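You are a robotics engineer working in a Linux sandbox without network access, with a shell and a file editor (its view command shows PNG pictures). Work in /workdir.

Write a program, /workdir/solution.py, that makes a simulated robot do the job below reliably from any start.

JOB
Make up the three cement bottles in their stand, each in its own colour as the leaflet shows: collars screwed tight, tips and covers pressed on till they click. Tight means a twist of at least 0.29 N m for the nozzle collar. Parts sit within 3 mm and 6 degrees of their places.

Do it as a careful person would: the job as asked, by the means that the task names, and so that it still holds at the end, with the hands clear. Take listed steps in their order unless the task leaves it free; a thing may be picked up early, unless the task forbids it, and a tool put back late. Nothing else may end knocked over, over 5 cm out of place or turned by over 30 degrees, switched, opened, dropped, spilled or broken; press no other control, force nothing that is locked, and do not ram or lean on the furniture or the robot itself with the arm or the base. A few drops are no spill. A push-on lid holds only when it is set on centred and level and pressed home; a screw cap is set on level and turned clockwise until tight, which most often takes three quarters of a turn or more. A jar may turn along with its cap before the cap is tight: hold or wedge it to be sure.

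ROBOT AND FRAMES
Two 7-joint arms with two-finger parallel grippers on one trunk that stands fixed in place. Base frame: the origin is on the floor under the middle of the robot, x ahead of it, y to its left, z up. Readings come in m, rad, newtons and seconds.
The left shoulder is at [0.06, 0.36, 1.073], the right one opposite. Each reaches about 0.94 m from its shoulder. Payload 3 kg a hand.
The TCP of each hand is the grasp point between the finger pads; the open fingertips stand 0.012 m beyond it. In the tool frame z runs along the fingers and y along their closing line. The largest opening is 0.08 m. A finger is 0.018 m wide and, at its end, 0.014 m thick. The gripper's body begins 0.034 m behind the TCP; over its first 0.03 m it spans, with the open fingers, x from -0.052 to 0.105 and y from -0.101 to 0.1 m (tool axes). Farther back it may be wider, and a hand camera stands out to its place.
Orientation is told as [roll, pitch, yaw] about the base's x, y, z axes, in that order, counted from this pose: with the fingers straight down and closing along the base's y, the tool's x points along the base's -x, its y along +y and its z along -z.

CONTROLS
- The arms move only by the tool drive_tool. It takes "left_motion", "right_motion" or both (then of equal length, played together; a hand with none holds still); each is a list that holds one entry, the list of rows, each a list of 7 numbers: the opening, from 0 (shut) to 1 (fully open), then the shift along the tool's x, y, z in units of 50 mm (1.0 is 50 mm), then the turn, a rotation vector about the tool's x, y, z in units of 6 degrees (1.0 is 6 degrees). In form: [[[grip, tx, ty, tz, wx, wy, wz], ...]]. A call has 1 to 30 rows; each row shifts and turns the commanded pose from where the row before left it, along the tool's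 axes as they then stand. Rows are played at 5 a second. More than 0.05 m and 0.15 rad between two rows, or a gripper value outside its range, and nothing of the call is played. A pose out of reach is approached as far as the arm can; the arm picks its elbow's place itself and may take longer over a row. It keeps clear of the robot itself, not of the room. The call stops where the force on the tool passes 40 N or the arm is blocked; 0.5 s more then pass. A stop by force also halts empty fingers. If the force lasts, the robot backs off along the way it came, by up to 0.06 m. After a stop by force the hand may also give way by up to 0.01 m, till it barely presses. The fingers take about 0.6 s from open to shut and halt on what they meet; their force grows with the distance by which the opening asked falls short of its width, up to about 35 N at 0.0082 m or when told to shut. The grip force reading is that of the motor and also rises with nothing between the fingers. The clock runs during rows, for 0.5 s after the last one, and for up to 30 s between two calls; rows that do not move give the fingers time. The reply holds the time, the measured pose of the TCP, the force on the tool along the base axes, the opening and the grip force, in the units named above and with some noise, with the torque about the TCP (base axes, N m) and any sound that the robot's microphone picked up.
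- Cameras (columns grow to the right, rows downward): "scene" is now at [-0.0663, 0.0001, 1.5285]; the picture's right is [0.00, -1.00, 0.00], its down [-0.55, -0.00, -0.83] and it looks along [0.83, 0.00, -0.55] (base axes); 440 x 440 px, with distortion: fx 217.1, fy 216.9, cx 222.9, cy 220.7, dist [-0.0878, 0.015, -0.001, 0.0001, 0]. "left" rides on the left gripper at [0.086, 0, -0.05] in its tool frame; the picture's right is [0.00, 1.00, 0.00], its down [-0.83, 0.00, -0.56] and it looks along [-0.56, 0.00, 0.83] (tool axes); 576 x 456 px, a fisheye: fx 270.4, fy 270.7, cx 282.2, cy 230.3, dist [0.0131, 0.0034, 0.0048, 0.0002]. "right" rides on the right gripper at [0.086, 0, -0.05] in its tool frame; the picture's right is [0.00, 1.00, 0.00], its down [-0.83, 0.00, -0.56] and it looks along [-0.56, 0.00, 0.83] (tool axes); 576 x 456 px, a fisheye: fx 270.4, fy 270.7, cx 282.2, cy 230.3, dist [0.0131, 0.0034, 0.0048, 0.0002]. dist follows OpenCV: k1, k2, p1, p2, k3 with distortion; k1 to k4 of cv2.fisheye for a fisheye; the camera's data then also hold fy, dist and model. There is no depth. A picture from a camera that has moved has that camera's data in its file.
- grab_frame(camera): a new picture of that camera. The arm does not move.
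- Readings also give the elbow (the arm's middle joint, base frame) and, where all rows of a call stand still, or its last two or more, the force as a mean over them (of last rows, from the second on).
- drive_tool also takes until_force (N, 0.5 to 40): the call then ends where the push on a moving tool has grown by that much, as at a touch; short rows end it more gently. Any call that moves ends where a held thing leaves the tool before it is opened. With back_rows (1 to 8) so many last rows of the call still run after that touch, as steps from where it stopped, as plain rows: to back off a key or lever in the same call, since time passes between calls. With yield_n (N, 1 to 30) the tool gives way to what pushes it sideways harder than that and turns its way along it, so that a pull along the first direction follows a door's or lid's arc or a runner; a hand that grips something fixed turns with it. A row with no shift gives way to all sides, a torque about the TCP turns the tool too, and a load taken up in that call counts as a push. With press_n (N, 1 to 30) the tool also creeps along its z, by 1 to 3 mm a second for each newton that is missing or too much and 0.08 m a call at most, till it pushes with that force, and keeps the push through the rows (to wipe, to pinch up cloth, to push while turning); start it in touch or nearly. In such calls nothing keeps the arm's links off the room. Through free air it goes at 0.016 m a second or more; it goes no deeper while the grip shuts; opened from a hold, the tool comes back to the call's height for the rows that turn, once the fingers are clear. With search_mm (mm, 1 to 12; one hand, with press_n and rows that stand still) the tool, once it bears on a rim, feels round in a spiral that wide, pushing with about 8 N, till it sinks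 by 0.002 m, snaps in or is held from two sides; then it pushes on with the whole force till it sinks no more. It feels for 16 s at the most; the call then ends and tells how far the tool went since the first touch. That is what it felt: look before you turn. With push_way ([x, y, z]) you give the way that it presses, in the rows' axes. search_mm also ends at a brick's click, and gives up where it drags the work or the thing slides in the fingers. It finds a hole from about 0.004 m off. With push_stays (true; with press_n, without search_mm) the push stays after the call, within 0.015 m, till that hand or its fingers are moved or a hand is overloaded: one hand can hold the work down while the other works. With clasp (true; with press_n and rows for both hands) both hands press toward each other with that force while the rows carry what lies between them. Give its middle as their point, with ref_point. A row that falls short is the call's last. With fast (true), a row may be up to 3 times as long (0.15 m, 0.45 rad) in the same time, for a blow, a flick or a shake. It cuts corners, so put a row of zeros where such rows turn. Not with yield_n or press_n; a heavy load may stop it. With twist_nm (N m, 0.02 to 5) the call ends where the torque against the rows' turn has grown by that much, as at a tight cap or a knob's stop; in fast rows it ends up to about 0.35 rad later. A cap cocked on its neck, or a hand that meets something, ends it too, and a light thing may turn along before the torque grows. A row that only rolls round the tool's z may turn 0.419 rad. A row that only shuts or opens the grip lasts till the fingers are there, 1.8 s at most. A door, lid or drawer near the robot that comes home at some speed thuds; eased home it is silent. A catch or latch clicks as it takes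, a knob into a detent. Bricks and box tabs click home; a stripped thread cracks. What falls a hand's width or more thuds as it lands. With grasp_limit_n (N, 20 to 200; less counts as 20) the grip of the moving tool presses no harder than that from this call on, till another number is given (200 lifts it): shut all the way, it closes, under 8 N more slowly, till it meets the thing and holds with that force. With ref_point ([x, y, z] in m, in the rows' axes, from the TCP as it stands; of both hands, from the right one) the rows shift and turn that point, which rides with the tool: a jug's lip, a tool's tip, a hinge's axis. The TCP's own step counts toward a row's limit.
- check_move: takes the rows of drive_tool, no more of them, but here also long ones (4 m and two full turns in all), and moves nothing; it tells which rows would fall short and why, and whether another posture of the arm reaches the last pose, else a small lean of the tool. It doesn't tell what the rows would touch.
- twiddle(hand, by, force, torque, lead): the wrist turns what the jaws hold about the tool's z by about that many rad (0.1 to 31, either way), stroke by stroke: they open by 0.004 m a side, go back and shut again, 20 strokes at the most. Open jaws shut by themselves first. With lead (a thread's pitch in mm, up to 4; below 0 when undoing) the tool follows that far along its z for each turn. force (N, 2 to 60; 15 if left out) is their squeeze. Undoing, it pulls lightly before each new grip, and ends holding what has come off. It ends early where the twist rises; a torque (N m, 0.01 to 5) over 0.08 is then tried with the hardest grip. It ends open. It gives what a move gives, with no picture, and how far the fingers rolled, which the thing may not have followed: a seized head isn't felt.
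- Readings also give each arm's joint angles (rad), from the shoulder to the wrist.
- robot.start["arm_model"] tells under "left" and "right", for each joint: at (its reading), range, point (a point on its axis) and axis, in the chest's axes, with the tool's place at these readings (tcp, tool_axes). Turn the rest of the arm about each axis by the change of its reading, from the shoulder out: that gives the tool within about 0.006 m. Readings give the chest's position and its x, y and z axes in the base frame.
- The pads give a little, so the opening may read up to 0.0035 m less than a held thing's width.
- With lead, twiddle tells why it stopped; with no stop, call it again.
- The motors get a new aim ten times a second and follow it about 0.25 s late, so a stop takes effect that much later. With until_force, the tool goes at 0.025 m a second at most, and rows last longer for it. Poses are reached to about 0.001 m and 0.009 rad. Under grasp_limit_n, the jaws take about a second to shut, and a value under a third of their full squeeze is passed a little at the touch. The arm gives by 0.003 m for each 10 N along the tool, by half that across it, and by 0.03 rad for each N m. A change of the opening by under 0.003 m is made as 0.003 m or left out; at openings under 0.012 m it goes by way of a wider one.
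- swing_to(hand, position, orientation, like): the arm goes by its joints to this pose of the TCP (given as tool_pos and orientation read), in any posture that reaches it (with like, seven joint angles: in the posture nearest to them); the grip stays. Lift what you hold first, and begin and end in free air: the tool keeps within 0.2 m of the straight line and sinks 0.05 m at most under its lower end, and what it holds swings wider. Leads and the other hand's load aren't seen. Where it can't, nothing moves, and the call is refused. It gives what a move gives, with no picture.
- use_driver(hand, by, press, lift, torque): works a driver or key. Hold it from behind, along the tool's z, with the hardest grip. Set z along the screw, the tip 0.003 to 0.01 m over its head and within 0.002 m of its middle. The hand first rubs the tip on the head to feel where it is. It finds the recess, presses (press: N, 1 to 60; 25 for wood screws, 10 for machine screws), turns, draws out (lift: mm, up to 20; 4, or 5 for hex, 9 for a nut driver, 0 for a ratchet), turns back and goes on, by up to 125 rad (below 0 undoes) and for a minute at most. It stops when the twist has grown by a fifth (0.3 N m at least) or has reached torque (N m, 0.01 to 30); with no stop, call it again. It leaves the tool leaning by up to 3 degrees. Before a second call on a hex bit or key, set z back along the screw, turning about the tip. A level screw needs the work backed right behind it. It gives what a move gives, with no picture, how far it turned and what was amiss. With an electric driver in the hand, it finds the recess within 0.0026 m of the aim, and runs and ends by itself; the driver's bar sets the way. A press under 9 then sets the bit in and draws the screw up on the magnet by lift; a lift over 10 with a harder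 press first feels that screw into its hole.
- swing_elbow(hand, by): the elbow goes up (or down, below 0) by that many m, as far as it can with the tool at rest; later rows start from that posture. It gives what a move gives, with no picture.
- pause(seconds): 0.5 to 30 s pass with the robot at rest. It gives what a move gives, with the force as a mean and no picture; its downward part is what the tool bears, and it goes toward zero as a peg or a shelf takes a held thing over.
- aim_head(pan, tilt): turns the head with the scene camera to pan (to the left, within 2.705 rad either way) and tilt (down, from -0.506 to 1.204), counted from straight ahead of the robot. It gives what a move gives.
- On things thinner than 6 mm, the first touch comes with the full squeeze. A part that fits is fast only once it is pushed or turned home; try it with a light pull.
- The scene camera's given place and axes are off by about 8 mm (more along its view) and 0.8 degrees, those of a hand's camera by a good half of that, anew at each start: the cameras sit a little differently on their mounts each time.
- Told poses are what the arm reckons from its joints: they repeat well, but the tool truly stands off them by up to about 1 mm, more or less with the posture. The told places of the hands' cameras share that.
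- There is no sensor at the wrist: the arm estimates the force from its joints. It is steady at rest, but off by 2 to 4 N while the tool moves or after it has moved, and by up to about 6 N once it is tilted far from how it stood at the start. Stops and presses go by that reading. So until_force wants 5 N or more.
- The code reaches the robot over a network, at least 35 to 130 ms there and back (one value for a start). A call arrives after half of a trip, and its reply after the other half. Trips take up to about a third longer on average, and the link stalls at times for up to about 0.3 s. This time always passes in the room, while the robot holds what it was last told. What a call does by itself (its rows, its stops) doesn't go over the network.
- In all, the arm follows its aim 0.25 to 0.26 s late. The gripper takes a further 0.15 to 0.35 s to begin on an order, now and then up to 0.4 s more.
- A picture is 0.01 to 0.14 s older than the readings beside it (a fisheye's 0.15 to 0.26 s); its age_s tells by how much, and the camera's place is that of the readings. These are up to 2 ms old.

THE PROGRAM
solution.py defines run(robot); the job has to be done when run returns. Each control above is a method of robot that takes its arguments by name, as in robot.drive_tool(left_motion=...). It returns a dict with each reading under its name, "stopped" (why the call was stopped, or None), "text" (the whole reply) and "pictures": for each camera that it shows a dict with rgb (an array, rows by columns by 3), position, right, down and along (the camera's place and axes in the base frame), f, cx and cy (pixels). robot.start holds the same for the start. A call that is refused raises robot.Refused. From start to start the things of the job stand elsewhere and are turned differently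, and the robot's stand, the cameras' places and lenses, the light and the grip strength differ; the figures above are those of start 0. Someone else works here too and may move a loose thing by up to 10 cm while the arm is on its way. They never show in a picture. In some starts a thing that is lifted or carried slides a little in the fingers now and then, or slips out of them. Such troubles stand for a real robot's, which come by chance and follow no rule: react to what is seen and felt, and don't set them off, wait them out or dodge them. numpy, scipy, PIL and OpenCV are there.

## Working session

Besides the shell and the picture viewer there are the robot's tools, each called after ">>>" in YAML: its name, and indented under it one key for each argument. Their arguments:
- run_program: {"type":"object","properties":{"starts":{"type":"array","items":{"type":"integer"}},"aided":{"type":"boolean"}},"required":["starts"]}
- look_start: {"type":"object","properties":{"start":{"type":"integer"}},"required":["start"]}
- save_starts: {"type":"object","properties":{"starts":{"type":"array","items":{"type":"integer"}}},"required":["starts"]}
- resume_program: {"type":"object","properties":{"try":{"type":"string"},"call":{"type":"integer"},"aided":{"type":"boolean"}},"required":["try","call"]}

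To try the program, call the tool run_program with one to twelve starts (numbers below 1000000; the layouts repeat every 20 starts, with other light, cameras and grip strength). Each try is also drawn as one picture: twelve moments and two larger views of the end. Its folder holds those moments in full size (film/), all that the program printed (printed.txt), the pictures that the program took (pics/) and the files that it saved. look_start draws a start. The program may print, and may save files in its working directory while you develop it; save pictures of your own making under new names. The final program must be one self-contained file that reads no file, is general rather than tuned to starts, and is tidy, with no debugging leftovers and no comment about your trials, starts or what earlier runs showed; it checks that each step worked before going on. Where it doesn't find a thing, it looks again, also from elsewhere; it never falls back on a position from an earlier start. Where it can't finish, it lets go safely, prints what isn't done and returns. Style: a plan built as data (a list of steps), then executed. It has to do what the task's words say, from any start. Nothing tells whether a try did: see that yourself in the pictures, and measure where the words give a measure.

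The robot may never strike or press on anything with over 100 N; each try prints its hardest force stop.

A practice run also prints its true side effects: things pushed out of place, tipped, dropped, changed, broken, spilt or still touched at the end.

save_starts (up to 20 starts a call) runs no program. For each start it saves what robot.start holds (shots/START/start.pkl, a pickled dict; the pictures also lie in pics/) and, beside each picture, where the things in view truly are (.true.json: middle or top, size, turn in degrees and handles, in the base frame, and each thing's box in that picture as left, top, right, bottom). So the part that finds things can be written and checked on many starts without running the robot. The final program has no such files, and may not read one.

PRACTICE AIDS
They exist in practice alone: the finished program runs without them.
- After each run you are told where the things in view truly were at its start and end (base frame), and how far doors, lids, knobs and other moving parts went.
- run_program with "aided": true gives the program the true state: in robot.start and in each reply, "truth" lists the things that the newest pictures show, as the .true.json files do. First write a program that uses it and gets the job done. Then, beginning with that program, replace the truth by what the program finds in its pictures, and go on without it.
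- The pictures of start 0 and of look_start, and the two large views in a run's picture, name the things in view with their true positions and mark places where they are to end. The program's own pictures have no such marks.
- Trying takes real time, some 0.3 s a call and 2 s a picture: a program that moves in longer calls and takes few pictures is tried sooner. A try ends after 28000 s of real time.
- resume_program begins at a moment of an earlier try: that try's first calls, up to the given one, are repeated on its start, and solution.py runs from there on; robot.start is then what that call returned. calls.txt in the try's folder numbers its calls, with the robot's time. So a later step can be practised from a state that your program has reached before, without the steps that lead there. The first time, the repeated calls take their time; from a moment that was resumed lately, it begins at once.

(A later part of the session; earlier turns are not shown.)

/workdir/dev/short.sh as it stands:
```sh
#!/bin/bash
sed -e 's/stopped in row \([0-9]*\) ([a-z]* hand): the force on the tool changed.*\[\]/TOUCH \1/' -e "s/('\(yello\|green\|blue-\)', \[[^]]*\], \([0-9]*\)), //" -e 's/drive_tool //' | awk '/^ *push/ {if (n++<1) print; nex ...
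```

```bash
cd /workdir; cat runs/033_start1/log.txt | dev/short.sh | sed -n '/== .*yellow tip/,$p' | head -150
```

```text
== #229 t=313 real 532 cpu 28: press the yellow tip on
   grasp yellow tip right cost 1.11 yaw -45 lean 23 cam -0.39 bend 0.40 open 32 askew 0.00 cpu 0.9
   #239 yellow tip ok [ 749.9 -184.9  735.8] moved 0.8 m 0.99 sh 0.99 err [-0.2  0.1  0.2] tilt 0.4/0 yaw -90.0
   grasp yellow tip right cost 1.10 yaw -45 lean 23 cam -0.39 bend 0.40 open 32 askew 0.00 cpu 0.9
DROP yellow tip from 55
press the yellow tip on: the yellow tip is not between the fingers
== #258 t=352 real 584 cpu 31: back off
== #260 t=355 real 587 cpu 31: press the yellow tip on
   #268 search cpu 0.4
      found yellow tip [ 746.1 -191.9  735.3] iou 0.87 err [ 1.1  0.1 -0.3] tilt 0.0/0 yaw -90.0
   grasp yellow tip right cost 1.68 yaw -75 lean 23 cam -0.39 bend 0.69 open 32 askew 0.00 cpu 0.9
   #277 yellow tip ok [ 744.1 -191.1  736.2] moved 2.3 m 0.89 sh 0.96 err [-0.8  0.4  0.6] tilt 1.9/0 yaw -90.0
   grasp yellow tip right cost 1.15 yaw -45 lean 23 cam -0.39 bend 0.38 open 32 askew 0.02 cpu 0.9
   #293 yellow collar ok [754.7 -21.3 800.1] moved 1.3 m 0.95 sh 1.00 err [-0.3  0.7 -0.2] tilt 0.0/0 yaw -128.0
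   #293 load True d [-0.7  0.6 -1.6] rot [-4.2 -0.   1.9] m 0.65 sh 0.85 w 10.7 | prior err [-6.5  0.8 -0.5] tilt 0.2/13 yaw -66.0 | fit err [-6.5  0.1  1.2] tilt 4.6/13 yaw -66.0
      push 1 at [ 0.3 -0.5 -0.8] F [ 0.7 -1.9  1.4] [('nozzl', [0.755, -0.022], 0), ('dispe', [0.762, -0.022], 11)]
   #400 TOUCH 12
   #400 release yellow tip at [636.9  55.6 747.7] yaw 210 lean 0 w 10.4 bend 0.73 q [0.1, 1.1, 0.7, 1.4, -0.8, 0.9, -2.6] err [4.2 3.9 4.3] tilt 25.0/12 yaw 141.0
press the yellow tip on: the yellow tip finds no way on to the yellow collar
== #403 t=528 real 956 cpu 35: back off
== #404 t=530 real 957 cpu 35: press the yellow tip on
   #414 search cpu 0.3
      found yellow tip [632.2  52.3 727.8] iou 0.84 err [-1.8 -0.7  0.2] tilt 0.0/0 yaw 144.0
   grasp yellow tip left cost 1.11 yaw 45 lean 23 cam -0.39 bend 0.39 open 32 askew 0.00 cpu 1.5
   #422 yellow tip ok [634.3  52.9 727.7] moved 2.2 m 0.92 sh 0.98 err [ 0.2 -0.3  0.1] tilt 0.7/0 yaw 144.0
   grasp yellow tip left cost 1.11 yaw 45 lean 23 cam -0.39 bend 0.39 open 32 askew 0.00 cpu 1.6
   #443 yellow collar NO [754.7 -21.3 800.1] moved 0.0 m 0.00 sh 0.00 err [ 64.7 -98.3  38.8] tilt 0.0/91 yaw -71.0
   #451 stand NO [ 519.1  123.1 1081.4] yaw 36.0 m 0.00 [([0.754, 0.054, 0.742], -90.0)]
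   #451 stand ok [752.6  52.4 753.6] yaw -0.2 m 0.83 [([0.754, 0.054, 0.742], -90.0)]
press the yellow tip on: the yellow collar was not where it was expected
== #451 t=596 real 1060 cpu 42: back off
== #451 t=596 real 1060 cpu 42: press the yellow tip on
   #458 yellow collar NO [752.5 -24.  798.8] moved 0.0 m 0.00 sh 0.00 err [  62.5 -101.    37.5] tilt 0.0/91 yaw -71.0
   #466 stand NO [ 518.4  122.8 1082. ] yaw 36.0 m 0.00 [([0.754, 0.054, 0.742], -90.0)]
   #466 stand ok [752.3  52.3 753.4] yaw -0.2 m 0.84 [([0.754, 0.054, 0.742], -90.0)]
press the yellow tip on: the yellow collar was not where it was expected
== #466 t=618 real 1109 cpu 46: back off
== #466 t=618 real 1109 cpu 46: press the yellow tip on
   #473 yellow collar NO [752.2 -24.1 798.6] moved 0.0 m 0.00 sh 0.00 err [  62.2 -101.1   37.3] tilt 0.0/91 yaw -71.0
   #481 stand NO [ 518.5  122.5 1082.6] yaw 36.0 m 0.00 [([0.754, 0.054, 0.742], -90.0)]
   #481 stand ok [752.3  52.5 753.4] yaw -0.2 m 0.84 [([0.754, 0.054, 0.742], -90.0)]
press the yellow tip on: the yellow collar was not where it was expected
== #481 t=641 real 1162 cpu 50: back off
== #481 t=641 real 1162 cpu 50: press the yellow tip on
   #488 yellow collar NO [752.3 -23.9 798.5] moved 0.0 m 0.00 sh 0.00 err [  62.2 -100.9   37.3] tilt 0.0/91 yaw -71.0
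   #496 stand NO [ 518.9  123.7 1081.8] yaw 36.0 m 0.00 [([0.754, 0.054, 0.742], -90.0)]
   #496 stand ok [752.6  52.4 753.2] yaw -0.2 m 0.83 [([0.754, 0.054, 0.742], -90.0)]
press the yellow tip on: the yellow collar was not where it was expected
== #496 t=664 real 1212 cpu 53: back off
== #496 t=664 real 1212 cpu 53: clear the hands
   #499 TOUCH 13
   #499 release yellow tip at [633.2  53.2 743.6] yaw 45 lean 22 w 10.9 bend 0.40 q [0.6, 0.8, -0.1, 1.8, -0.7, 0.5, 1.9] err [ 0.2  0.2 -0.4] tilt 0.4/1 yaw 166.0
== #504 t=687 real 1247 cpu 54: clear the hands
Not done: press the yellow tip on; press the yellow cover on
```

```bash
cd /workdir && cat runs/033_start0/log.txt | dev/short.sh | sed -n '/== .*blue tip/,$p' | head -120
```

```text
== #204 t=256 real 449 cpu 22: press the blue tip on
   grasp blue tip right cost 1.15 yaw 90 lean 23 cam -0.39 bend 0.58 open 32 askew 0.00 cpu 0.6
   #214 blue tip ok [ 749.8 -234.4  735.5] moved 2.0 m 0.97 sh 0.91 err [-0.1  0.3 -0.1] tilt 1.1/0 yaw -90.0
   grasp blue tip right cost 1.11 yaw 90 lean 23 cam -0.39 bend 0.58 open 32 askew 0.00 cpu 0.5
DROP blue tip from 82
press the blue tip on: the blue tip is not between the fingers
== #233 t=292 real 497 cpu 24: back off
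== #235 t=295 real 500 cpu 24: press the blue tip on
   #243 search cpu 0.4
      found blue tip [ 747.1 -252.2  742.9] iou 0.82 err [ 0.3 -1.4  0.9] tilt 90.0/90 yaw -147.0
   #250 examine blue tip True [ 754.9 -264.9  741.9] dir -57 err [-0.1  0.1 -0.1] tilt 89.8/90 yaw -147.0
   grasp blue tip right cost 0.29 yaw -60 lean 0 cam 0.00 bend 0.70 open 19 askew 0.05 cpu 0.6
   #270 TOUCH 12
   #270 release blue tip at [642.8  52.3 742.3] yaw 150 lean 0 w 10.8 bend 0.74 q [0.7, 1.0, -0.1, 1.4, 0.2, 0.7, -2.1] err [-0.1 -0.3  0.8] tilt 89.5/91 yaw 57.0
   #283 search cpu 0.4
      not found blue tip [([0.637, 0.056, 0.734], 90, 60.0), ([0.75, -0.286, 0.752], 0, -89.0), ([0.75, -0.185, 0.752], 0, -90.0)]
   #293 search cpu 0.4
      not found blue tip [([0.637, 0.056, 0.734], 90, 60.0), ([0.75, -0.286, 0.752], 0, -89.0), ([0.75, -0.185, 0.752], 0, -90.0)]
   #302 search cpu 0.2
      not found blue tip [([0.637, 0.056, 0.734], 90, 60.0), ([0.75, -0.286, 0.752], 0, -89.0), ([0.75, -0.185, 0.752], 0, -90.0)]
   #311 search cpu 0.4
      not found blue tip [([0.637, 0.056, 0.734], 90, 60.0), ([0.75, -0.286, 0.752], 0, -89.0), ([0.75, -0.185, 0.752], 0, -90.0)]
   #320 search cpu 0.3
      not found blue tip [([0.637, 0.056, 0.734], 90, 60.0), ([0.75, -0.286, 0.752], 0, -89.0), ([0.75, -0.185, 0.752], 0, -90.0)]
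   #326 search cpu 0.2
      not found blue tip [([0.637, 0.056, 0.734], 90, 60.0), ([0.75, -0.286, 0.752], 0, -89.0), ([0.75, -0.185, 0.752], 0, -90.0)]
   #335 search cpu 0.2
      not found blue tip [([0.637, 0.056, 0.734], 90, 60.0), ([0.75, -0.286, 0.752], 0, -89.0), ([0.75, -0.185, 0.752], 0, -90.0)]
   #344 search cpu 0.0
      not found blue tip [([0.637, 0.056, 0.734], 90, 60.0), ([0.75, -0.286, 0.752], 0, -89.0), ([0.75, -0.185, 0.752], 0, -90.0)]
   #353 search cpu 0.2
      not found blue tip [([0.637, 0.056, 0.734], 90, 60.0), ([0.75, -0.286, 0.752], 0, -89.0), ([0.75, -0.185, 0.752], 0, -90.0)]
   #362 search cpu 0.3
      not found blue tip [([0.637, 0.056, 0.734], 90, 60.0), ([0.75, -0.286, 0.752], 0, -89.0), ([0.75, -0.185, 0.752], 0, -90.0)]
   #368 search cpu 0.3
      not found blue tip [([0.637, 0.056, 0.734], 90, 60.0), ([0.75, -0.286, 0.752], 0, -89.0), ([0.75, -0.185, 0.752], 0, -90.0)]
   #377 search cpu 0.1
      not found blue tip [([0.637, 0.056, 0.734], 90, 60.0), ([0.75, -0.286, 0.752], 0, -89.0), ([0.75, -0.185, 0.752], 0, -90.0)]
   #386 search cpu 0.1
      not found blue tip [([0.637, 0.056, 0.734], 90, 60.0), ([0.75, -0.286, 0.752], 0, -89.0), ([0.75, -0.185, 0.752], 0, -90.0)]
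   #395 search cpu 0.3
      found blue tip [647.6  50.2 727.1] iou 0.85 err [10.6 -5.8  9.5] tilt 0.0/90 yaw 60.0
   grasp blue tip right cost 1.11 yaw -30 lean 23 cam -0.39 bend 0.46 open 32 askew 0.00 cpu 1.2
   #403 blue tip NO [642.3  53.5 731. ] moved 7.4 m 0.27 sh 0.59 err [ 5.8 -2.9 13.3] tilt 2.3/90 yaw 60.0
   #403 search cpu 0.3
      found blue tip [651.6  50.3 733.7] iou 0.67 err [-0.8 -0.1 -0.3] tilt 90.0/90 yaw 60.0
   #411 examine blue tip True [637.1  56.4 733.4] dir 150 err [ 0.1  0.4 -0.6] tilt 90.2/90 yaw 60.0
   grasp blue tip right cost 3.32 yaw -30 lean 28 cam -0.47 bend 0.39 open 32 askew 0.00 cpu 0.1
   #428 TOUCH 11
   #428 release blue tip at [632.2  63.5 746. ] yaw 120 lean 54 w 10.4 bend 0.67 q [1.0, 1.3, -0.3, 1.0, -0.6, 1.3, -0.9] err [-0.4  0.1 -0.4] tilt 8.5/8 yaw -75.0
   #440 search cpu 0.2
      found blue tip [635.6  57.1 727.6] iou 0.80 err [-0.4  1.1  0. ] tilt 0.0/0 yaw -69.0
   grasp blue tip right cost 1.10 yaw -30 lean 23 cam -0.39 bend 0.45 open 32 askew 0.00 cpu 1.3
   #445 stopped in row 5 (right hand): the force on the tool passed its limit at 40 N (the reading ['stops so far: 1, the hardest at 40 N']
press the blue tip on: the right hand was stopped: stopped in row 5 (right hand): the force on the tool passed its limit at 40 N (the readings are from after the stop); the commanded pose is
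== #445 t=585 real 920 cpu 42: back off
== #446 t=586 real 922 cpu 42: press the blue tip on
   grasp blue tip right cost 1.09 yaw -30 lean 23 cam -0.39 bend 0.45 open 32 askew 0.00 cpu 1.1
   #453 blue tip ok [635.6  56.2 727.8] moved 0.9 m 0.97 sh 1.00 err [-0.3  0.2  0.2] tilt 0.2/0 yaw -69.0
   grasp blue tip right cost 1.09 yaw -30 lean 23 cam -0.39 bend 0.45 open 32 askew 0.00 cpu 1.2
   #474 blue collar ok [756.3 129.9 799.6] moved 0.8 m 0.98 sh 0.97 err [ 0.2  0.9 -0.6] tilt 0.5/0 yaw -128.0
   #474 load True d [-0.6  0.2 -1.5] rot [-2.  -0.   0.9] m 0.73 sh 0.88 w 11.2 | prior err [-0.8  0.6 -2.1] tilt 0.3/2 yaw -12.0 | fit err [-0.6  0.2 -0.5] tilt 2.0/2 yaw -12.0
      push 1 at [0.4 0.8 0.3] F [ 0.9 -1.6  4. ] [('nozzl', [0.756, 0.13], 1), ('dispe', [0.756, 0.13], 0)]
   #490  ['heard: snap', 'stops so far: 1, the hardest at 40 N']
      push 15 at [-0.1  0.5 -6.4] F [ 0.9 -1.4 14.1] [('nozzl', [0.756, 0.13], 0), ('dispe', [0.756, 0.13], 1)]
   #491 release blue tip at [754.1 130.1 837.6] yaw 30 lean 24 w 11.2 bend 0.59 q [0.7, 1.1, -0.1, 1.0, 0.0, 0.6, 0.1] err [-0.4  0.6 -0.4] tilt 0.7/1 yaw -13.0
   #502 blue tip ok [755.4 130.  823.5] moved 1.3 m 0.87 sh 0.96 err [-0.6  0.2 -1.1] tilt 0.6/1 yaw -13.0
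== #502 t=642 real 1025 cpu 46: press the blue cover on
   grasp blue cover right cost 1.07 yaw 90 lean 23 cam -0.39 bend 0.46 open 33 askew 0.00 cpu 0.4
   #508 stopped in row 3 (right hand): the arm was blocked; the commanded pose is now the measured ['the right forearm leant on something, up to 19 N', 'stops so far: 2, the hardest at 40 N'
press the blue cover on: the right hand was stopped: stopped in row 3 (right hand): the arm was blocked; the commanded pose is now the measured one
== #508 t=650 real 1035 cpu 47: back off
== #509 t=652 real 1037 cpu 47: press the blue cover on
   grasp blue cover right cost 1.07 yaw 90 lean 23 cam -0.39 bend 0.46 open 33 askew 0.00 cpu 0.4
   #516 blue cover ok [ 680.  -284.6  735.7] moved 2.3 m 0.96 sh 0.95 err [ 0.   0.7 -0.3] tilt 1.5/0 yaw -90.0
   grasp blue cover right cost 1.07 yaw 90 lean 23 cam -0.39 bend 0.45 open 33 askew 0.00 cpu 0.4
DROP blue cover from 51
press the blue cover on: the blue cover is not between the fingers
== #531 t=674 real 1068 cpu 48: back off
== #533 t=676 real 1070 cpu 48: press the blue cover on
   #541 search cpu 0.2
      found blue cover [ 688.  -291.5  737.4] iou 0.88 err [ 0.  -0.5  1.4] tilt 0.0/0 yaw -90.0
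   grasp blue cover right cost 1.11 yaw 90 lean 23 cam -0.39 bend 0.48 open 33 askew 0.00 cpu 0.6
   #549 blue cover ok [ 687.8 -290.6  735.8] moved 1.9 m 0.97 sh 0.96 err [-0.3  0.7 -0.2] tilt 1.4/0 yaw -90.0
   grasp blue cover right cost 1.07 yaw 90 lean 23 cam -0.39 bend 0.47 open 33 askew 0.00 cpu 0.5
   #568 blue tip ok [755.5 129.9 824. ] moved 0.5 m 0.81 sh 0.99 err [-0.5  0.  -0.6] tilt 0.3/1 yaw -13.0
   #568 load False d [-0.1  0.  -0.3] rot [-0.1 -0.   0. ] m 0.76 sh 0.97 w 12.4 | prior err [-0.1  1.2 -0.8] tilt 0.1/0 yaw -122.0 | fit err [-0.1  1.2 -0.4] tilt 0.1/0 yaw -122.0
      push 17 at [ -2.   -1.8 -17. ] F [ 0.9  1.4 -0.3] [('dispe', [0.754, 0.128], 1), ('tip c', [0.753, 0.127], 0)]
   #586  ['heard: snap', 'stops so far: 2, the hardest at 40 N']
      push 35 at [ -1.4  -1.4 -23.1] F [ 1.1  3.4 15. ] [('dispe', [0.754, 0.128], 2), ('tip c', [0.754, 0.128], 1)]
   #587 release blue cover at [753.3 127.3 849.7] yaw 60 lean 25 w 12.4 bend 0.59 q [0.5, 1.1, 0.2, 1.0, 0.1, 0.6, -0.6] err [ 0.1  0.7 -1.2] tilt 0.8/1 yaw -122.0
   #597 blue cover ok [755.8 130.7 834.5] moved 5.2 m 0.78 sh 0.99 err [-0.3  0.5 -0.5] tilt 1.1/1 yaw -122.0
== #597 t=749 real 1215 cpu 52: clear the hands
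All three bottles are made up.
```

```bash
cd /workdir && cat runs/033_start3/log.txt | dev/short.sh | sed -n '/== .*blue tip/,$p' | head -130
```

```text
== #216 t=271 real 470 cpu 27: press the blue tip on
   grasp blue tip right cost 1.16 yaw 90 lean 23 cam -0.39 bend 0.58 open 32 askew 0.00 cpu 0.5
   #226 blue tip ok [ 750.3 -235.6  736. ] moved 1.0 m 0.98 sh 0.96 err [ 0.3 -0.9  0.4] tilt 1.0/0 yaw -90.0
   grasp blue tip right cost 1.11 yaw 90 lean 23 cam -0.39 bend 0.58 open 32 askew 0.00 cpu 0.5
DROP blue tip from 63
press the blue tip on: the blue tip is not between the fingers
== #245 t=306 real 522 cpu 29: back off
== #247 t=309 real 525 cpu 29: press the blue tip on
   #255 search cpu 0.4
      found blue tip [ 760.  -232.9  737.6] iou 0.82 err [ 1.  -0.9  2. ] tilt 0.0/0 yaw -96.0
   grasp blue tip right cost 1.78 yaw 60 lean 23 cam -0.39 bend 0.32 open 32 askew 0.00 cpu 0.4
   #263 blue tip ok [ 759.9 -232.9  735.9] moved 1.7 m 0.92 sh 0.97 err [ 0.8 -1.   0.3] tilt 0.7/0 yaw -96.0
   grasp blue tip right cost 1.72 yaw 60 lean 23 cam -0.39 bend 0.31 open 32 askew 0.00 cpu 0.5
   #286 blue collar ok [757.8 129.7 799.8] moved 2.2 m 0.99 sh 0.99 err [ 0.8 -0.3 -0.4] tilt 0.1/0 yaw -101.0
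   #286 load True d [-0.6 -0.2 -1.4] rot [ 1.2 -0.  -0.5] m 0.78 sh 0.94 w 10.8 | prior err [ 0.8 -0.1 -1.1] tilt 0.2/1 yaw -127.0 | fit err [0.8 0.1 0.5] tilt 1.1/1 yaw -127.0
      push 1 at [0.1 1.1 0.4] F [-1.  -0.2  2.1] [('nozzl', [0.757, 0.13], 1), ('dispe', [0.757, 0.131], 1)]
   #301  ['heard: snap']
      push 13 at [-0.3  0.1 -6.2] F [0.3 0.  9.7] [('nozzl', [0.757, 0.13], 0), ('dispe', [0.757, 0.13], 1)]
   #302 release blue tip at [756.9 129.6 837.8] yaw 30 lean 23 w 10.8 bend 0.61 q [0.9, 1.2, -0.6, 1.0, 0.7, 0.7, -0.2] err [ 0.9  0.3 -0. ] tilt 0.5/1 yaw -127.0
   #313 blue tip ok [757.4 130.1 824. ] moved 1.4 m 0.87 sh 0.98 err [ 0.5  0.1 -0.6] tilt 0.4/1 yaw -127.0
== #313 t=378 real 667 cpu 33: press the blue cover on
   grasp blue cover right cost 1.08 yaw 90 lean 23 cam -0.39 bend 0.46 open 33 askew 0.00 cpu 0.4
   #321 blue cover ok [ 681.8 -285.5  735.7] moved 1.8 m 1.00 sh 0.98 err [ 0.7  0.1 -0.3] tilt 2.4/0 yaw -90.0
   grasp blue cover right cost 1.06 yaw 90 lean 23 cam -0.39 bend 0.46 open 33 askew 0.00 cpu 0.4
DROP blue cover from 68
press the blue cover on: the blue cover is not between the fingers
== #338 t=406 real 709 cpu 35: back off
== #340 t=409 real 711 cpu 35: press the blue cover on
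   #348 search cpu 0.1
      found blue cover [ 721.2 -272.5  736.7] iou 0.80 err [-1.  -0.3  2.7] tilt 90.0/89 yaw -74.0
   #355 examine blue cover True [ 709.3 -277.5  734.5] dir 15 err [ 0.3 -0.5  0.5] tilt 90.9/89 yaw -74.0
   grasp blue cover right cost 0.59 yaw 15 lean 0 cam 0.00 bend 0.58 open 19 askew 0.00 cpu 0.6
   #373 TOUCH 13
   #373 release blue cover at [633.7  55.  742. ] yaw 150 lean 0 w 11.7 bend 0.73 q [0.8, 1.0, -0.2, 1.5, 0.2, 0.7, -2.1] err [ 0.8 -0.2  0.3] tilt 90.8/89 yaw 60.0
   #386 search cpu 0.1
      found blue cover [625.2  61.2 737.2] iou 0.78 err [ 0.9 -1.8  3.2] tilt 90.0/89 yaw 60.0
   #396 examine blue cover True [636.   53.6 734.7] dir 144 err [ 1.  -0.4  0.7] tilt 97.3/89 yaw 60.0
   grasp blue cover left cost 0.29 yaw -30 lean 0 cam 0.00 bend 0.58 open 22 askew 0.11 cpu 1.0
   #415 release blue cover at [640.4  51.7 742.8] yaw -30 lean 0 w 11.2 bend 0.58 q [0.5, 0.8, -0.0, 1.7, 0.0, 0.6, -0.0] err [ 0.3 -0.5  0.6] tilt 97.6/89 yaw 60.0
   #426 search cpu 0.1
      found blue cover [626.7  62.3 736.7] iou 0.80 err [ 1.5 -1.7  2.7] tilt 90.0/89 yaw 59.0
   #435 examine blue cover True [636.8  54.3 734.6] dir 150 err [ 0.8 -0.7  0.6] tilt 88.7/89 yaw 59.0
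   grasp blue cover right cost 3.31 yaw -30 lean 27 cam -0.45 bend 0.40 open 33 askew 0.00 cpu 0.1
   #449 TOUCH 13
   #449 release blue cover at [632.8  60.6 746.3] yaw 120 lean 53 w 11.2 bend 0.67 q [1.1, 1.3, -0.5, 1.1, -0.4, 1.2, -1.0] err [ 0.4 -0.2 -0.4] tilt 8.6/9 yaw -173.0
   #461 search cpu 0.1
      found blue cover [635.9  54.3 729.7] iou 0.81 err [-0.1 -0.7  1.7] tilt 0.0/0 yaw -173.0
   grasp blue cover right cost 1.06 yaw -30 lean 23 cam -0.39 bend 0.45 open 33 askew 0.00 cpu 1.3
   #466 stopped in row 6 (right hand): the force on the tool passed its limit at 41 N (the reading ['stops so far: 1, the hardest at 41 N']
press the blue cover on: the right hand was stopped: stopped in row 6 (right hand): the force on the tool passed its limit at 41 N (the readings are from after the stop); the commanded pose 
== #466 t=599 real 983 cpu 45: back off
== #467 t=601 real 985 cpu 45: press the blue cover on
   grasp blue cover right cost 1.05 yaw -30 lean 23 cam -0.39 bend 0.45 open 33 askew 0.00 cpu 1.3
   #474 blue cover NO [643.9  52.6 731.8] moved 8.5 m 0.25 sh 0.57 err [-12.2   3.9  11.7] tilt 5.0/89 yaw -108.0
   #474 search cpu 0.1
      found blue cover [665.9  45.3 735.1] iou 0.85 err [-2.3  1.1  1.1] tilt 90.0/89 yaw -108.0
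   #481 examine blue cover True [656.   49.5 733.6] dir -20 err [ 1.   0.5 -0.4] tilt 82.7/89 yaw -108.0
   grasp blue cover left cost 0.26 yaw -15 lean 0 cam 0.00 bend 0.61 open 21 askew 0.09 cpu 1.3
   #501 release blue cover at [639.5  52.3 741.3] yaw -210 lean 0 w 11.2 bend 0.58 q [-0.0, 1.0, 0.6, 1.7, -0.7, 0.7, -2.8] err [-1.5 -0.  -1.1] tilt 82.7/89 yaw 58.0
   #512 search cpu 0.2
      found blue cover [647.9  44.7 736.8] iou 0.79 err [-0.8 -0.3  2.8] tilt 90.0/89 yaw 58.0
   #521 examine blue cover True [637.9  53.2 734.8] dir 144 err [-0.1 -0.8  0.8] tilt 97.6/89 yaw 58.0
   grasp blue cover left cost 0.28 yaw -30 lean 0 cam 0.00 bend 0.59 open 22 askew 0.10 cpu 1.5
   #537 stopped in row 12 (left hand): the force on the tool changed by as much as was asked; the  ['stops so far: 1, the hardest at 41 N']
   #537 release blue cover at [639.9  52.  742.7] yaw -30 lean 0 w 11.2 bend 0.59 q [0.4, 0.8, 0.1, 1.7, -0.1, 0.6, 0.0] err [-0.2 -1.2  1. ] tilt 97.9/89 yaw 58.0
   #548 search cpu 0.2
      found blue cover [628.5  61.9 735.8] iou 0.79 err [ 2.2 -1.1  1.8] tilt 90.0/89 yaw 57.0
   #557 examine blue cover True [637.4  54.2 734.3] dir 147 err [0.4 0.2 0.3] tilt 92.8/89 yaw 57.0
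   grasp blue cover right cost 3.48 yaw -33 lean 26 cam -0.44 bend 0.44 open 33 askew 0.00 cpu 0.1
   #579 stopped in row 12 (right hand): the force on the tool changed by as much as was asked; the ['stops so far: 1, the hardest at 41 N']
   #579 release blue cover at [633.7  59.2 746.6] yaw 120 lean 53 w 12.2 bend 0.66 q [1.1, 1.3, -0.4, 1.1, -0.5, 1.2, -1.0] err [ 2.  -2.2 -0.9] tilt 13.2/10 yaw 164.0
   #591 search cpu 0.1
      found blue cover [634.7  55.6 730.4] iou 0.81 err [-0.3 -0.4  2.4] tilt 0.0/0 yaw 164.0
   grasp blue cover right cost 1.06 yaw -30 lean 23 cam -0.39 bend 0.45 open 33 askew 0.00 cpu 1.7
   #596 stopped in row 6 (right hand): the force on the tool passed its limit at 40 N (the reading ['stops so far: 2, the hardest at 41 N']
press the blue cover on: the right hand was stopped: stopped in row 6 (right hand): the force on the tool passed its limit at 40 N (the readings are from after the stop); the commanded pose 
== #596 t=801 real 1278 cpu 60: back off
== #597 t=803 real 1280 cpu 60: press the blue cover on
   grasp blue cover right cost 1.05 yaw -30 lean 23 cam -0.39 bend 0.45 open 33 askew 0.00 cpu 1.5
   #604 blue cover ok [636.3  55.9 728.5] moved 2.5 m 1.00 sh 1.00 err [ 0.3 -0.   0.5] tilt 0.2/0 yaw 168.0
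   grasp blue cover right cost 1.05 yaw -30 lean 23 cam -0.39 bend 0.45 open 33 askew 0.00 cpu 1.5
   #624 blue tip ok [757.5 129.8 823.8] moved 0.3 m 0.84 sh 0.99 err [ 0.5 -0.2 -0.8] tilt 0.1/1 yaw -127.0
   #624 load False d [-0.3 -0.1 -0.7] rot [ 0.1  0.  -0. ] m 0.78 sh 0.94 w 11.7 | prior err [ 0.1 -0.9 -1. ] tilt 0.3/0 yaw -128.0 | fit err [ 0.1 -1.  -0.2] tilt 0.3/0 yaw -128.0
      push 17 at [ -2.1  -1.2 -17.7] F [-1.   0.7 -1.7] [('dispe', [0.756, 0.13], 1), ('tip c', [0.755, 0.129], 1)]
   #641  ['heard: snap', 'stops so far: 2, the hardest at 41 N']
      push 33 at [ -2.4  -0.9 -23. ] F [ 0.4  0.5 12.9] [('dispe', [0.755, 0.13], 1), ('tip c', [0.755, 0.129], 1)]
   #642 release blue cover at [754.2 128.5 849.8] yaw 30 lean 24 w 11.7 bend 0.59 q [0.7, 1.1, -0.2, 1.0, 0.2, 0.6, 0.0] err [ 0.4 -0.8 -0.3] tilt 0.8/1 yaw -127.0
   #652 blue cover ok [756.9 129.4 834.8] moved 3.3 m 0.87 sh 0.99 err [ 1.1 -0.5 -0.2] tilt 0.7/1 yaw -128.0
== #652 t=863 real 1422 cpu 65: clear the hands
All three bottles are made up.
```

```bash
cd /workdir && cat runs/033_start2/log.txt | dev/short.sh | sed -n '/== .*yellow tip/,$p' | head -90; sed -n '/#293 load/,/#400/p' runs/033_start1/log.txt | cut -c1-170
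```

```text
== #211 t=282 real 471 cpu 26: press the yellow tip on
   grasp yellow tip right cost 1.11 yaw -45 lean 23 cam -0.39 bend 0.40 open 32 askew 0.00 cpu 1.2
   #221 yellow tip ok [ 750.6 -185.3  736.2] moved 0.9 m 0.88 sh 0.99 err [ 0.8 -0.7  0.6] tilt 1.3/0 yaw -90.0
   grasp yellow tip right cost 1.10 yaw -45 lean 23 cam -0.39 bend 0.40 open 32 askew 0.01 cpu 1.0
DROP yellow tip from 51
press the yellow tip on: the yellow tip is not between the fingers
== #239 t=320 real 522 cpu 29: back off
== #241 t=322 real 524 cpu 29: press the yellow tip on
   #249 search cpu 0.3
      found yellow tip [ 739.8 -184.1  735. ] iou 0.83 err [ 0.8 -1.1 -0.6] tilt 0.0/0 yaw -90.0
   grasp yellow tip right cost 1.50 yaw -15 lean 14 cam -0.25 bend 0.35 open 32 askew 0.00 cpu 0.8
   #257 yellow tip ok [ 740.2 -183.2  736.2] moved 1.5 m 0.96 sh 1.00 err [ 0.7 -0.1  0.6] tilt 1.9/0 yaw -90.0
   grasp yellow tip right cost 1.44 yaw -15 lean 14 cam -0.25 bend 0.36 open 32 askew 0.00 cpu 0.9
   #277 yellow collar ok [756.2 -19.7 801.4] moved 0.4 m 0.98 sh 0.99 err [-0.1  0.4  1.1] tilt 0.9/0 yaw -128.0
   #277 load False d [-0.1 -0.1 -0.5] rot [ 0.7  0.  -0.1] m 0.72 sh 0.94 w 10.8 | prior err [ 0.9 -0.7  0.4] tilt 0.3/2 yaw -75.0 | fit err [ 0.9 -0.6  0.9] tilt 0.9/2 yaw -75.0
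      push 1 at [0.2 0.8 0.5] F [-2.  -0.7  1.5] [('nozzl', [0.755, -0.019], 1), ('dispe', [0.755, -0.019], 2)]
   #293  ['heard: snap']
      push 15 at [-0.6  0.3 -7.7] F [ 0.1  0.8 12.7] [('nozzl', [0.754, -0.019], 0), ('dispe', [0.755, -0.019], 1)]
   #294 release yellow tip at [754.4 -19.4 838.9] yaw 0 lean 13 w 10.8 bend 0.67 q [0.5, 0.9, -0.0, 1.4, -0.1, 0.7, 0.6] err [ 0.  -0.4 -0.1] tilt 0.5/1 yaw -75.0
   #303 yellow tip ok [755.2 -19.7 824.4] moved 1.3 m 0.86 sh 0.98 err [ 0.8 -0.6 -0.2] tilt 2.0/1 yaw -75.0
== #303 t=391 real 648 cpu 34: press the yellow cover on
   grasp yellow cover left cost 0.96 yaw -45 lean 23 cam -0.39 bend 0.43 open 33 askew 0.00 cpu 1.1
   #313 yellow cover ok [ 679.9 -185.9  737.4] moved 1.3 m 0.92 sh 0.99 err [-0.3 -0.7  1.4] tilt 1.2/0 yaw -90.0
   grasp yellow cover left cost 0.94 yaw -45 lean 23 cam -0.39 bend 0.43 open 33 askew 0.00 cpu 1.1
DROP yellow cover from 54
press the yellow cover on: the yellow cover is not between the fingers
== #332 t=432 real 708 cpu 37: back off
== #334 t=435 real 710 cpu 37: press the yellow cover on
   #344 search cpu 0.1
      found yellow cover [ 727.6 -189.8  733.7] iou 0.82 err [-2.1 -2.8 -0.3] tilt 90.0/90 yaw 119.0
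   #351 examine yellow cover True [ 719.7 -196.4  734.8] dir 29 err [ 0.7 -0.4  0.8] tilt 89.4/90 yaw 119.0
   grasp yellow cover right cost 0.63 yaw 15 lean 0 cam 0.00 bend 0.63 open 24 askew 0.24 cpu 0.9
   #372 TOUCH 12
   #372 release yellow cover at [639.3  54.6 740.8] yaw 210 lean 0 w 11.1 bend 0.73 q [0.1, 1.1, 0.6, 1.4, -0.8, 0.9, -2.7] err [-3.  -2.3 -4. ] tilt 89.6/86 yaw -61.0
   #385 search cpu 0.1
      found yellow cover [651.1  62.1 735.3] iou 0.81 err [ 1.4 -2.9  1.3] tilt 90.0/89 yaw -60.0
   #392 examine yellow cover True [639.8  54.  734.3] dir -151 err [ 0.8 -2.   0.3] tilt 87.7/89 yaw -60.0
   grasp yellow cover left cost 3.50 yaw 29 lean 26 cam -0.44 bend 0.20 open 33 askew 0.00 cpu 0.1
   #414 TOUCH 13
   #414 release yellow cover at [632.2  45.4 746.8] yaw -120 lean 53 w 11.2 bend 0.49 q [0.9, 1.0, -0.3, 1.5, -0.8, 1.0, -0.8] err [0.7 0.1 0.1] tilt 8.7/10 yaw 127.0
   #425 search cpu 0.1
      found yellow cover [637.1  48.2 727.9] iou 0.85 err [ 2.1 -2.8 -0.1] tilt 0.0/0 yaw 127.0
   grasp yellow cover left cost 1.08 yaw 45 lean 23 cam -0.39 bend 0.41 open 33 askew 0.00 cpu 1.6
   #433 yellow cover ok [635.1  49.6 728.8] moved 2.6 m 1.00 sh 0.99 err [ 0.  -1.4  0.8] tilt 0.3/0 yaw 127.0
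   grasp yellow cover left cost 1.07 yaw 45 lean 23 cam -0.39 bend 0.40 open 33 askew 0.00 cpu 1.5
   #454 yellow tip ok [755.3 -20.5 825. ] moved 1.0 m 0.85 sh 0.98 err [ 0.7 -1.4  0.4] tilt 1.3/1 yaw -75.0
   #454 load False d [ 0.2 -0.   0.4] rot [ 0.6  0.  -0.2] m 0.69 sh 0.96 w 12.3 | prior err [ 0.3 -0.9  0.9] tilt 0.1/0 yaw 97.0 | fit err [ 0.2 -0.8  0.4] tilt 0.5/0 yaw 97.0
      push 17 at [ -2.1   0.9 -17.6] F [ 1.  -0.5  1.8] [('dispe', [0.755, -0.019], 1), ('tip c', [0.754, -0.019], 0)]
   #470  ['heard: snap']
      push 31 at [ -2.7   0.5 -22. ] F [ 1.  -1.6 14. ] [('dispe', [0.753, -0.019], 1), ('tip c', [0.753, -0.019], 0)]
   #471 release yellow cover at [751.9 -20.5 852.4] yaw 15 lean 23 w 12.3 bend 0.57 q [0.8, 0.9, -0.3, 1.4, -0.1, 0.6, 1.0] err [-0.5 -1.1  0.9] tilt 0.6/1 yaw 97.0
   #481 yellow cover ok [754.9 -20.9 835.9] moved 3.3 m 0.88 sh 0.98 err [ 0.3 -0.9  0.9] tilt 1.6/1 yaw 97.0
== #481 t=636 real 1033 cpu 47: clear the hands
All three bottles are made up.
   #293 load True d [-0.7  0.6 -1.6] rot [-4.2 -0.   1.9] m 0.65 sh 0.85 w 10.7 | prior err [-6.5  0.8 -0.5] tilt 0.2/13 yaw -66.0 | fit err [-6.5  0.1  1.2] tilt 4.6/13 
      push 1 at [ 0.3 -0.5 -0.8] F [ 0.7 -1.9  1.4] [('nozzl', [0.755, -0.022], 0), ('dispe', [0.762, -0.022], 11)]
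      push 3 at [ 0.1 -0.4 -3.1] F [ 1.9 -0.9  1.2] [('nozzl', [0.755, -0.022], 0), ('dispe', [0.761, -0.022], 11)]
      push 5 at [-0.2 -0.  -3.5] F [ 1.2 -0.9  4.6] [('nozzl', [0.754, -0.022], 0), ('dispe', [0.761, -0.022], 12)]
      push 7 at [ 0.1  0.2 -3.6] F [ 2.2 -1.6  7.7] [('nozzl', [0.755, -0.021], 0), ('dispe', [0.761, -0.022], 12)]
      push 9 at [ 0.4 -0.1 -3.7] F [ 1.6 -1.8 10.2] [('nozzl', [0.755, -0.022], 0), ('dispe', [0.762, -0.022], 12)]
      push 11 at [ 0.4  0.1 -3.8] F [ 1.9 -0.6 11.9] [('nozzl', [0.755, -0.021], 0), ('dispe', [0.762, -0.022], 12)]
      push 13 at [ 0.2 -0.  -3.8] F [ 2.2 -0.8 12.9] [('nozzl', [0.755, -0.021], 0), ('dispe', [0.761, -0.022], 12)]
      push 1 at [-0.3 -0.2 -1.1] F [ 1.  -2.2  0.9] [('nozzl', [0.754, -0.022], 0), ('dispe', [0.759, -0.022], 12)]
      push 3 at [-0.4 -0.1 -3.3] F [-0.7 -0.7  2. ] [('nozzl', [0.754, -0.022], 1), ('dispe', [0.759, -0.022], 12)]
      push 5 at [-0.1  0.  -3.6] F [-0.2 -1.2  4.6] [('nozzl', [0.754, -0.021], 0), ('dispe', [0.76, -0.022], 12)]
      push 7 at [-0.4  0.1 -3.7] F [ 0.7 -0.9  6. ] [('nozzl', [0.754, -0.021], 0), ('dispe', [0.759, -0.022], 12)]
      push 9 at [-0.6  0.1 -3.8] F [ 1.7 -1.4  9.2] [('nozzl', [0.753, -0.021], 0), ('dispe', [0.759, -0.022], 12)]
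      push 11 at [-0.3 -0.1 -3.8] F [ 1.6 -1.6 11.8] [('nozzl', [0.754, -0.022], 0), ('dispe', [0.759, -0.022], 12)]
      push 13 at [-0.4  0.  -3.8] F [ 1.1 -1.1 15.2] [('nozzl', [0.754, -0.021], 0), ('dispe', [0.759, -0.022], 12)]
      push 1 at [-0.6 -0.1 -0.5] F [ 1.7 -1.1  1.6] [('nozzl', [0.754, -0.022], 0), ('dispe', [0.763, -0.022], 11)]
      push 3 at [-0.5 -0.3 -2.5] F [-0.7 -1.8  2.2] [('nozzl', [0.754, -0.022], 0), ('dispe', [0.763, -0.022], 11)]
      push 5 at [-1.4 -0.2 -4. ] F [0.9 0.3 2.8] [('nozzl', [0.753, -0.022], 0), ('dispe', [0.762, -0.022], 11)]
      push 7 at [-1.3  0.1 -4.3] F [1.3 0.2 5.2] [('nozzl', [0.753, -0.022], 0), ('dispe', [0.762, -0.022], 11)]
      push 9 at [-1.5  0.1 -4.5] F [2.2 0.6 8.3] [('nozzl', [0.753, -0.022], 0), ('dispe', [0.762, -0.022], 11)]
      push 11 at [-1.5 -0.1 -4.8] F [-0.2 -1.5 11.5] [('nozzl', [0.753, -0.021], 0), ('dispe', [0.762, -0.022], 11)]
      push 13 at [-1.1  0.3 -4.9] F [-0.7 -1.4 13.5] [('nozzl', [0.754, -0.021], 1), ('dispe', [0.762, -0.021], 12)]
      push 1 at [ 0.2 -0.7 -0.3] F [ 2.  -1.7  2.7] [('nozzl', [0.754, -0.022], 0), ('dispe', [0.761, -0.024], 11)]
      push 3 at [-0.  -1.  -2.9] F [ 1.1 -1.4  3.8] [('nozzl', [0.754, -0.022], 0), ('dispe', [0.761, -0.024], 11)]
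      push 5 at [ 0.2 -0.7 -3.5] F [ 1.4 -1.4  4.3] [('nozzl', [0.754, -0.022], 0), ('dispe', [0.761, -0.024], 11)]
      push 7 at [-0.2 -0.5 -3.6] F [ 1.5 -0.9  7.8] [('nozzl', [0.753, -0.022], 0), ('dispe', [0.76, -0.024], 11)]
      push 9 at [-0.  -0.4 -3.7] F [ 1.2 -1.2 10.1] [('nozzl', [0.754, -0.022], 0), ('dispe', [0.761, -0.024], 12)]
      push 11 at [ 0.1 -0.5 -3.8] F [ 0.8 -1.2 11.9] [('nozzl', [0.754, -0.022], 0), ('dispe', [0.761, -0.024], 12)]
      push 13 at [ 0.5 -0.2 -3.9] F [-0.5 -1.6 15.1] [('nozzl', [0.754, -0.021], 1), ('dispe', [0.761, -0.023], 12)]
      push 1 at [ 0.1 -0.3 -0.6] F [ 0.2 -2.1  2. ] [('nozzl', [0.753, -0.022], 0), ('dispe', [0.762, -0.02], 11)]
      push 3 at [-1.1 -0.4 -2.8] F [-0.3 -2.4  3. ] [('nozzl', [0.753, -0.022], 0), ('dispe', [0.761, -0.021], 11)]
      push 5 at [-0.8 -0.5 -5. ] F [ 0.1 -1.2  2.1] [('nozzl', [0.753, -0.022], 0), ('dispe', [0.762, -0.021], 11)]
      push 7 at [-0.6 -0.3 -5.6] F [ 0.8 -0.7  6. ] [('nozzl', [0.754, -0.021], 0), ('dispe', [0.762, -0.02], 11)]
      push 9 at [-0.6 -0.2 -6. ] F [ 0.7 -0.7  7.2] [('nozzl', [0.753, -0.021], 0), ('dispe', [0.762, -0.02], 11)]
      push 11 at [-0.8  0.4 -7.3] F [-0.3 -0.3  7.4] [('nozzl', [0.753, -0.021], 1), ('dispe', [0.762, -0.02], 11)]
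      push 13 at [-1.2  0.  -7.9] F [ 0.9 -0.5  8.3] [('nozzl', [0.753, -0.021], 0), ('dispe', [0.761, -0.02], 11)]
      push 15 at [-1.   0.3 -8.7] F [ 0.4 -1.8 11.1] [('nozzl', [0.753, -0.021], 1), ('dispe', [0.761, -0.02], 11)]
      push 17 at [-0.8  0.4 -9.2] F [-0.1 -2.3 13.2] [('nozzl', [0.753, -0.02], 1), ('dispe', [0.762, -0.02], 11)]
      push 19 at [-0.6  0.7 -9.7] F [-0.5 -2.4 15.6] [('nozzl', [0.753, -0.02], 1), ('dispe', [0.762, -0.019], 11)]
      push 21 at [ -0.8   0.9 -10.1] F [ 0.3 -3.1 18.7] [('nozzl', [0.753, -0.02], 1), ('dispe', [0.762, -0.019], 11)]
      push 1 at [-0.2  0.1 -0.6] F [-0.7  0.8  3. ] [('nozzl', [0.753, -0.024], 2), ('dispe', [0.762, -0.023], 11)]
      push 3 at [-0.2  0.3 -3.2] F [ 0.5 -2.6  2.1] [('nozzl', [0.753, -0.024], 2), ('dispe', [0.762, -0.023], 11)]
      push 5 at [-0.1  0.3 -5.3] F [ 1.  -1.1  2.1] [('nozzl', [0.754, -0.024], 2), ('dispe', [0.762, -0.023], 11)]
      push 7 at [ 0.1  0.1 -6.9] F [ 0.7 -0.9  2.9] [('nozzl', [0.754, -0.024], 2), ('dispe', [0.762, -0.023], 11)]
      push 9 at [-0.3  0.2 -8.6] F [ 1.  -1.2  3.2] [('nozzl', [0.753, -0.024], 2), ('dispe', [0.762, -0.023], 11)]
      push 11 at [-0.4  0.2 -9.1] F [0.3 0.2 5.4] [('nozzl', [0.753, -0.024], 2), ('dispe', [0.762, -0.023], 11)]
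      push 13 at [-0.7  0.4 -9.2] F [1.5 0.1 7.8] [('nozzl', [0.753, -0.024], 2), ('dispe', [0.762, -0.023], 11)]
      push 15 at [-0.9  0.5 -9.4] F [ 0.4  0.1 10.8] [('nozzl', [0.753, -0.023], 2), ('dispe', [0.762, -0.023], 11)]
      push 17 at [-0.8  0.9 -9.8] F [ 0.2 -0.4 12. ] [('nozzl', [0.753, -0.023], 1), ('dispe', [0.762, -0.022], 11)]
      push 19 at [ -0.8   1.2 -10.1] F [ 1.5  1.1 14.7] [('nozzl', [0.753, -0.023], 1), ('dispe', [0.762, -0.022], 11)]
      push 1 at [ 0.5 -0.4 -0.8] F [-0.1 -0.9  2.7] [('nozzl', [0.752, -0.021], 1), ('dispe', [0.761, -0.02], 11)]
      push 3 at [ 0.3 -0.2 -3.1] F [ 0.6 -1.2  1.8] [('nozzl', [0.752, -0.021], 1), ('dispe', [0.761, -0.02], 11)]
      push 5 at [ 0.3 -0.3 -4.3] F [-0.3  0.2  2.1] [('nozzl', [0.752, -0.021], 1), ('dispe', [0.761, -0.02], 11)]
      push 7 at [-0.1 -0.4 -6.7] F [ 0.4 -0.9  0.5] [('nozzl', [0.752, -0.021], 2), ('dispe', [0.761, -0.021], 11)]
      push 9 at [ 0.  -0.6 -9. ] F [ 1.4 -0.3  3.5] [('nozzl', [0.752, -0.021], 2), ('dispe', [0.761, -0.021], 11)]
      push 11 at [-0.5 -0.4 -9.2] F [ 1.2 -0.4  5.6] [('nozzl', [0.751, -0.021], 2), ('dispe', [0.76, -0.02], 11)]
      push 13 at [-0.5 -0.1 -9.3] F [ 1.9 -2.3  6.7] [('nozzl', [0.751, -0.021], 2), ('dispe', [0.76, -0.02], 11)]
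      push 15 at [-0.5 -0.3 -9.4] F [ 2.2 -1.6  8.2] [('nozzl', [0.751, -0.021], 2), ('dispe', [0.76, -0.02], 11)]
      push 17 at [ 0.  -0.3 -9.4] F [ 2.2 -1.8 10.9] [('nozzl', [0.752, -0.021], 1), ('dispe', [0.761, -0.02], 11)]
      push 19 at [ 0.1 -0.1 -9.6] F [ 2.6  0.1 14.6] [('nozzl', [0.752, -0.021], 1), ('dispe', [0.761, -0.02], 11)]
      push 21 at [ 0.3  0.2 -9.8] F [ 1.9 -1.  17. ] [('nozzl', [0.752, -0.021], 1), ('dispe', [0.761, -0.02], 12)]
      push 23 at [  0.2   0.3 -10.1] F [ 2.4 -1.5 19.3] [('nozzl', [0.752, -0.02], 1), ('dispe', [0.761, -0.02], 12)]
   #400 drive_tool stopped in row 12 (right hand): the force on the tool changed by as much as was asked; the []
```

```bash
cd /workdir && ls runs/033_start0 runs/033_start0/film; sed -n '425,447p' runs/033_start0/calls.txt | cut -c1-250; sed -n '392,402p' runs/033_start1/calls.txt | cut -c1-300; cat dev/rv.py
```

```text
runs/033_start0:
calls.txt
film
film.png
log.txt
pics
printed.txt
solution.py
states.pkl
views.pkl

runs/033_start0/film:
00_0s.png
01_32s.png
02_57s.png
03_92s.png
04_133s.png
05_173s.png
06_241s.png
07_301s.png
08_423s.png
09_583s.png
10_648s.png
11_756s.png
425 547.0 s drive_tool
426 552.6 s drive_tool
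427 553.3 s drive_tool
428 556.1 s drive_tool
429 556.9 s drive_tool
430 558.0 s drive_tool
431 559.8 s drive_tool
432 560.8 s drive_tool
433 566.1 s drive_tool
434 568.3 s drive_tool
435 569.4 s drive_tool
436 570.5 s pause
437 570.5 s grab_frame
438 572.0 s drive_tool
439 573.0 s pause
440 573.1 s grab_frame
441 576.0 s drive_tool
442 579.3 s drive_tool
443 580.5 s drive_tool
444 583.5 s drive_tool
445 584.9 s drive_tool
446 586.5 s drive_tool
447 588.3 s drive_tool
392 505.6 s drive_tool
393 506.7 s drive_tool
394 507.7 s drive_tool
395 508.8 s drive_tool
396 511.4 s drive_tool
397 518.3 s drive_tool
398 519.4 s drive_tool
399 520.8 s drive_tool
400 523.8 s drive_tool
401 524.7 s drive_tool
402 526.1 s drive_tool
import pickle, glob, os, sys, time
from PIL import Image
exec(''.join(open('/workdir/src/'+f).read() for f in sorted(os.listdir('/workdir/src')) if f.endswith('.py')))
np.set_printoptions(suppress=True, precision=2, linewidth=220)
_s=open('/workdir/dev/vt.py').read(); exec(_s[_s.index('def draw'):_s.index('def pad_mount')])
class Run:
    def __init__(s, name):
        s.dir=glob.glob(f'/workdir/runs/{name}*')[0]
        s.log={e['n']:e for e in pickle.load(open(s.dir+'/views.pkl','rb'))}
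        fs=sorted((f for f in glob.glob(s.dir+'/pics/*.png') if not os.path.basename(f).startswith('000') and 'scene' not in f),key=lambda f:int(os.path.basename(f).split('_')[0]))
        s.files=dict(zip(s.log,fs[len(fs)-len(s.log):] if len(fs)>=len(s.log) else fs))
        if len(fs)!=len(s.log): print('pictures',len(fs),'log',len(s.log))
    def view(s,n):
        e=s.log[n]; f=s.files[n]
        v=View(dict(e['cam'],rgb=np.array(Image.open(f))[...,:3]),e['origin'],e['axes']); v.e=e; v.number=n; return v
def paintmap(v): return (np.dstack([v.paint['yellow'],v.paint['green']+v.paint['yellow'],v.paint['blue']]).clip(0,1)*255).astype(np.uint8)
```

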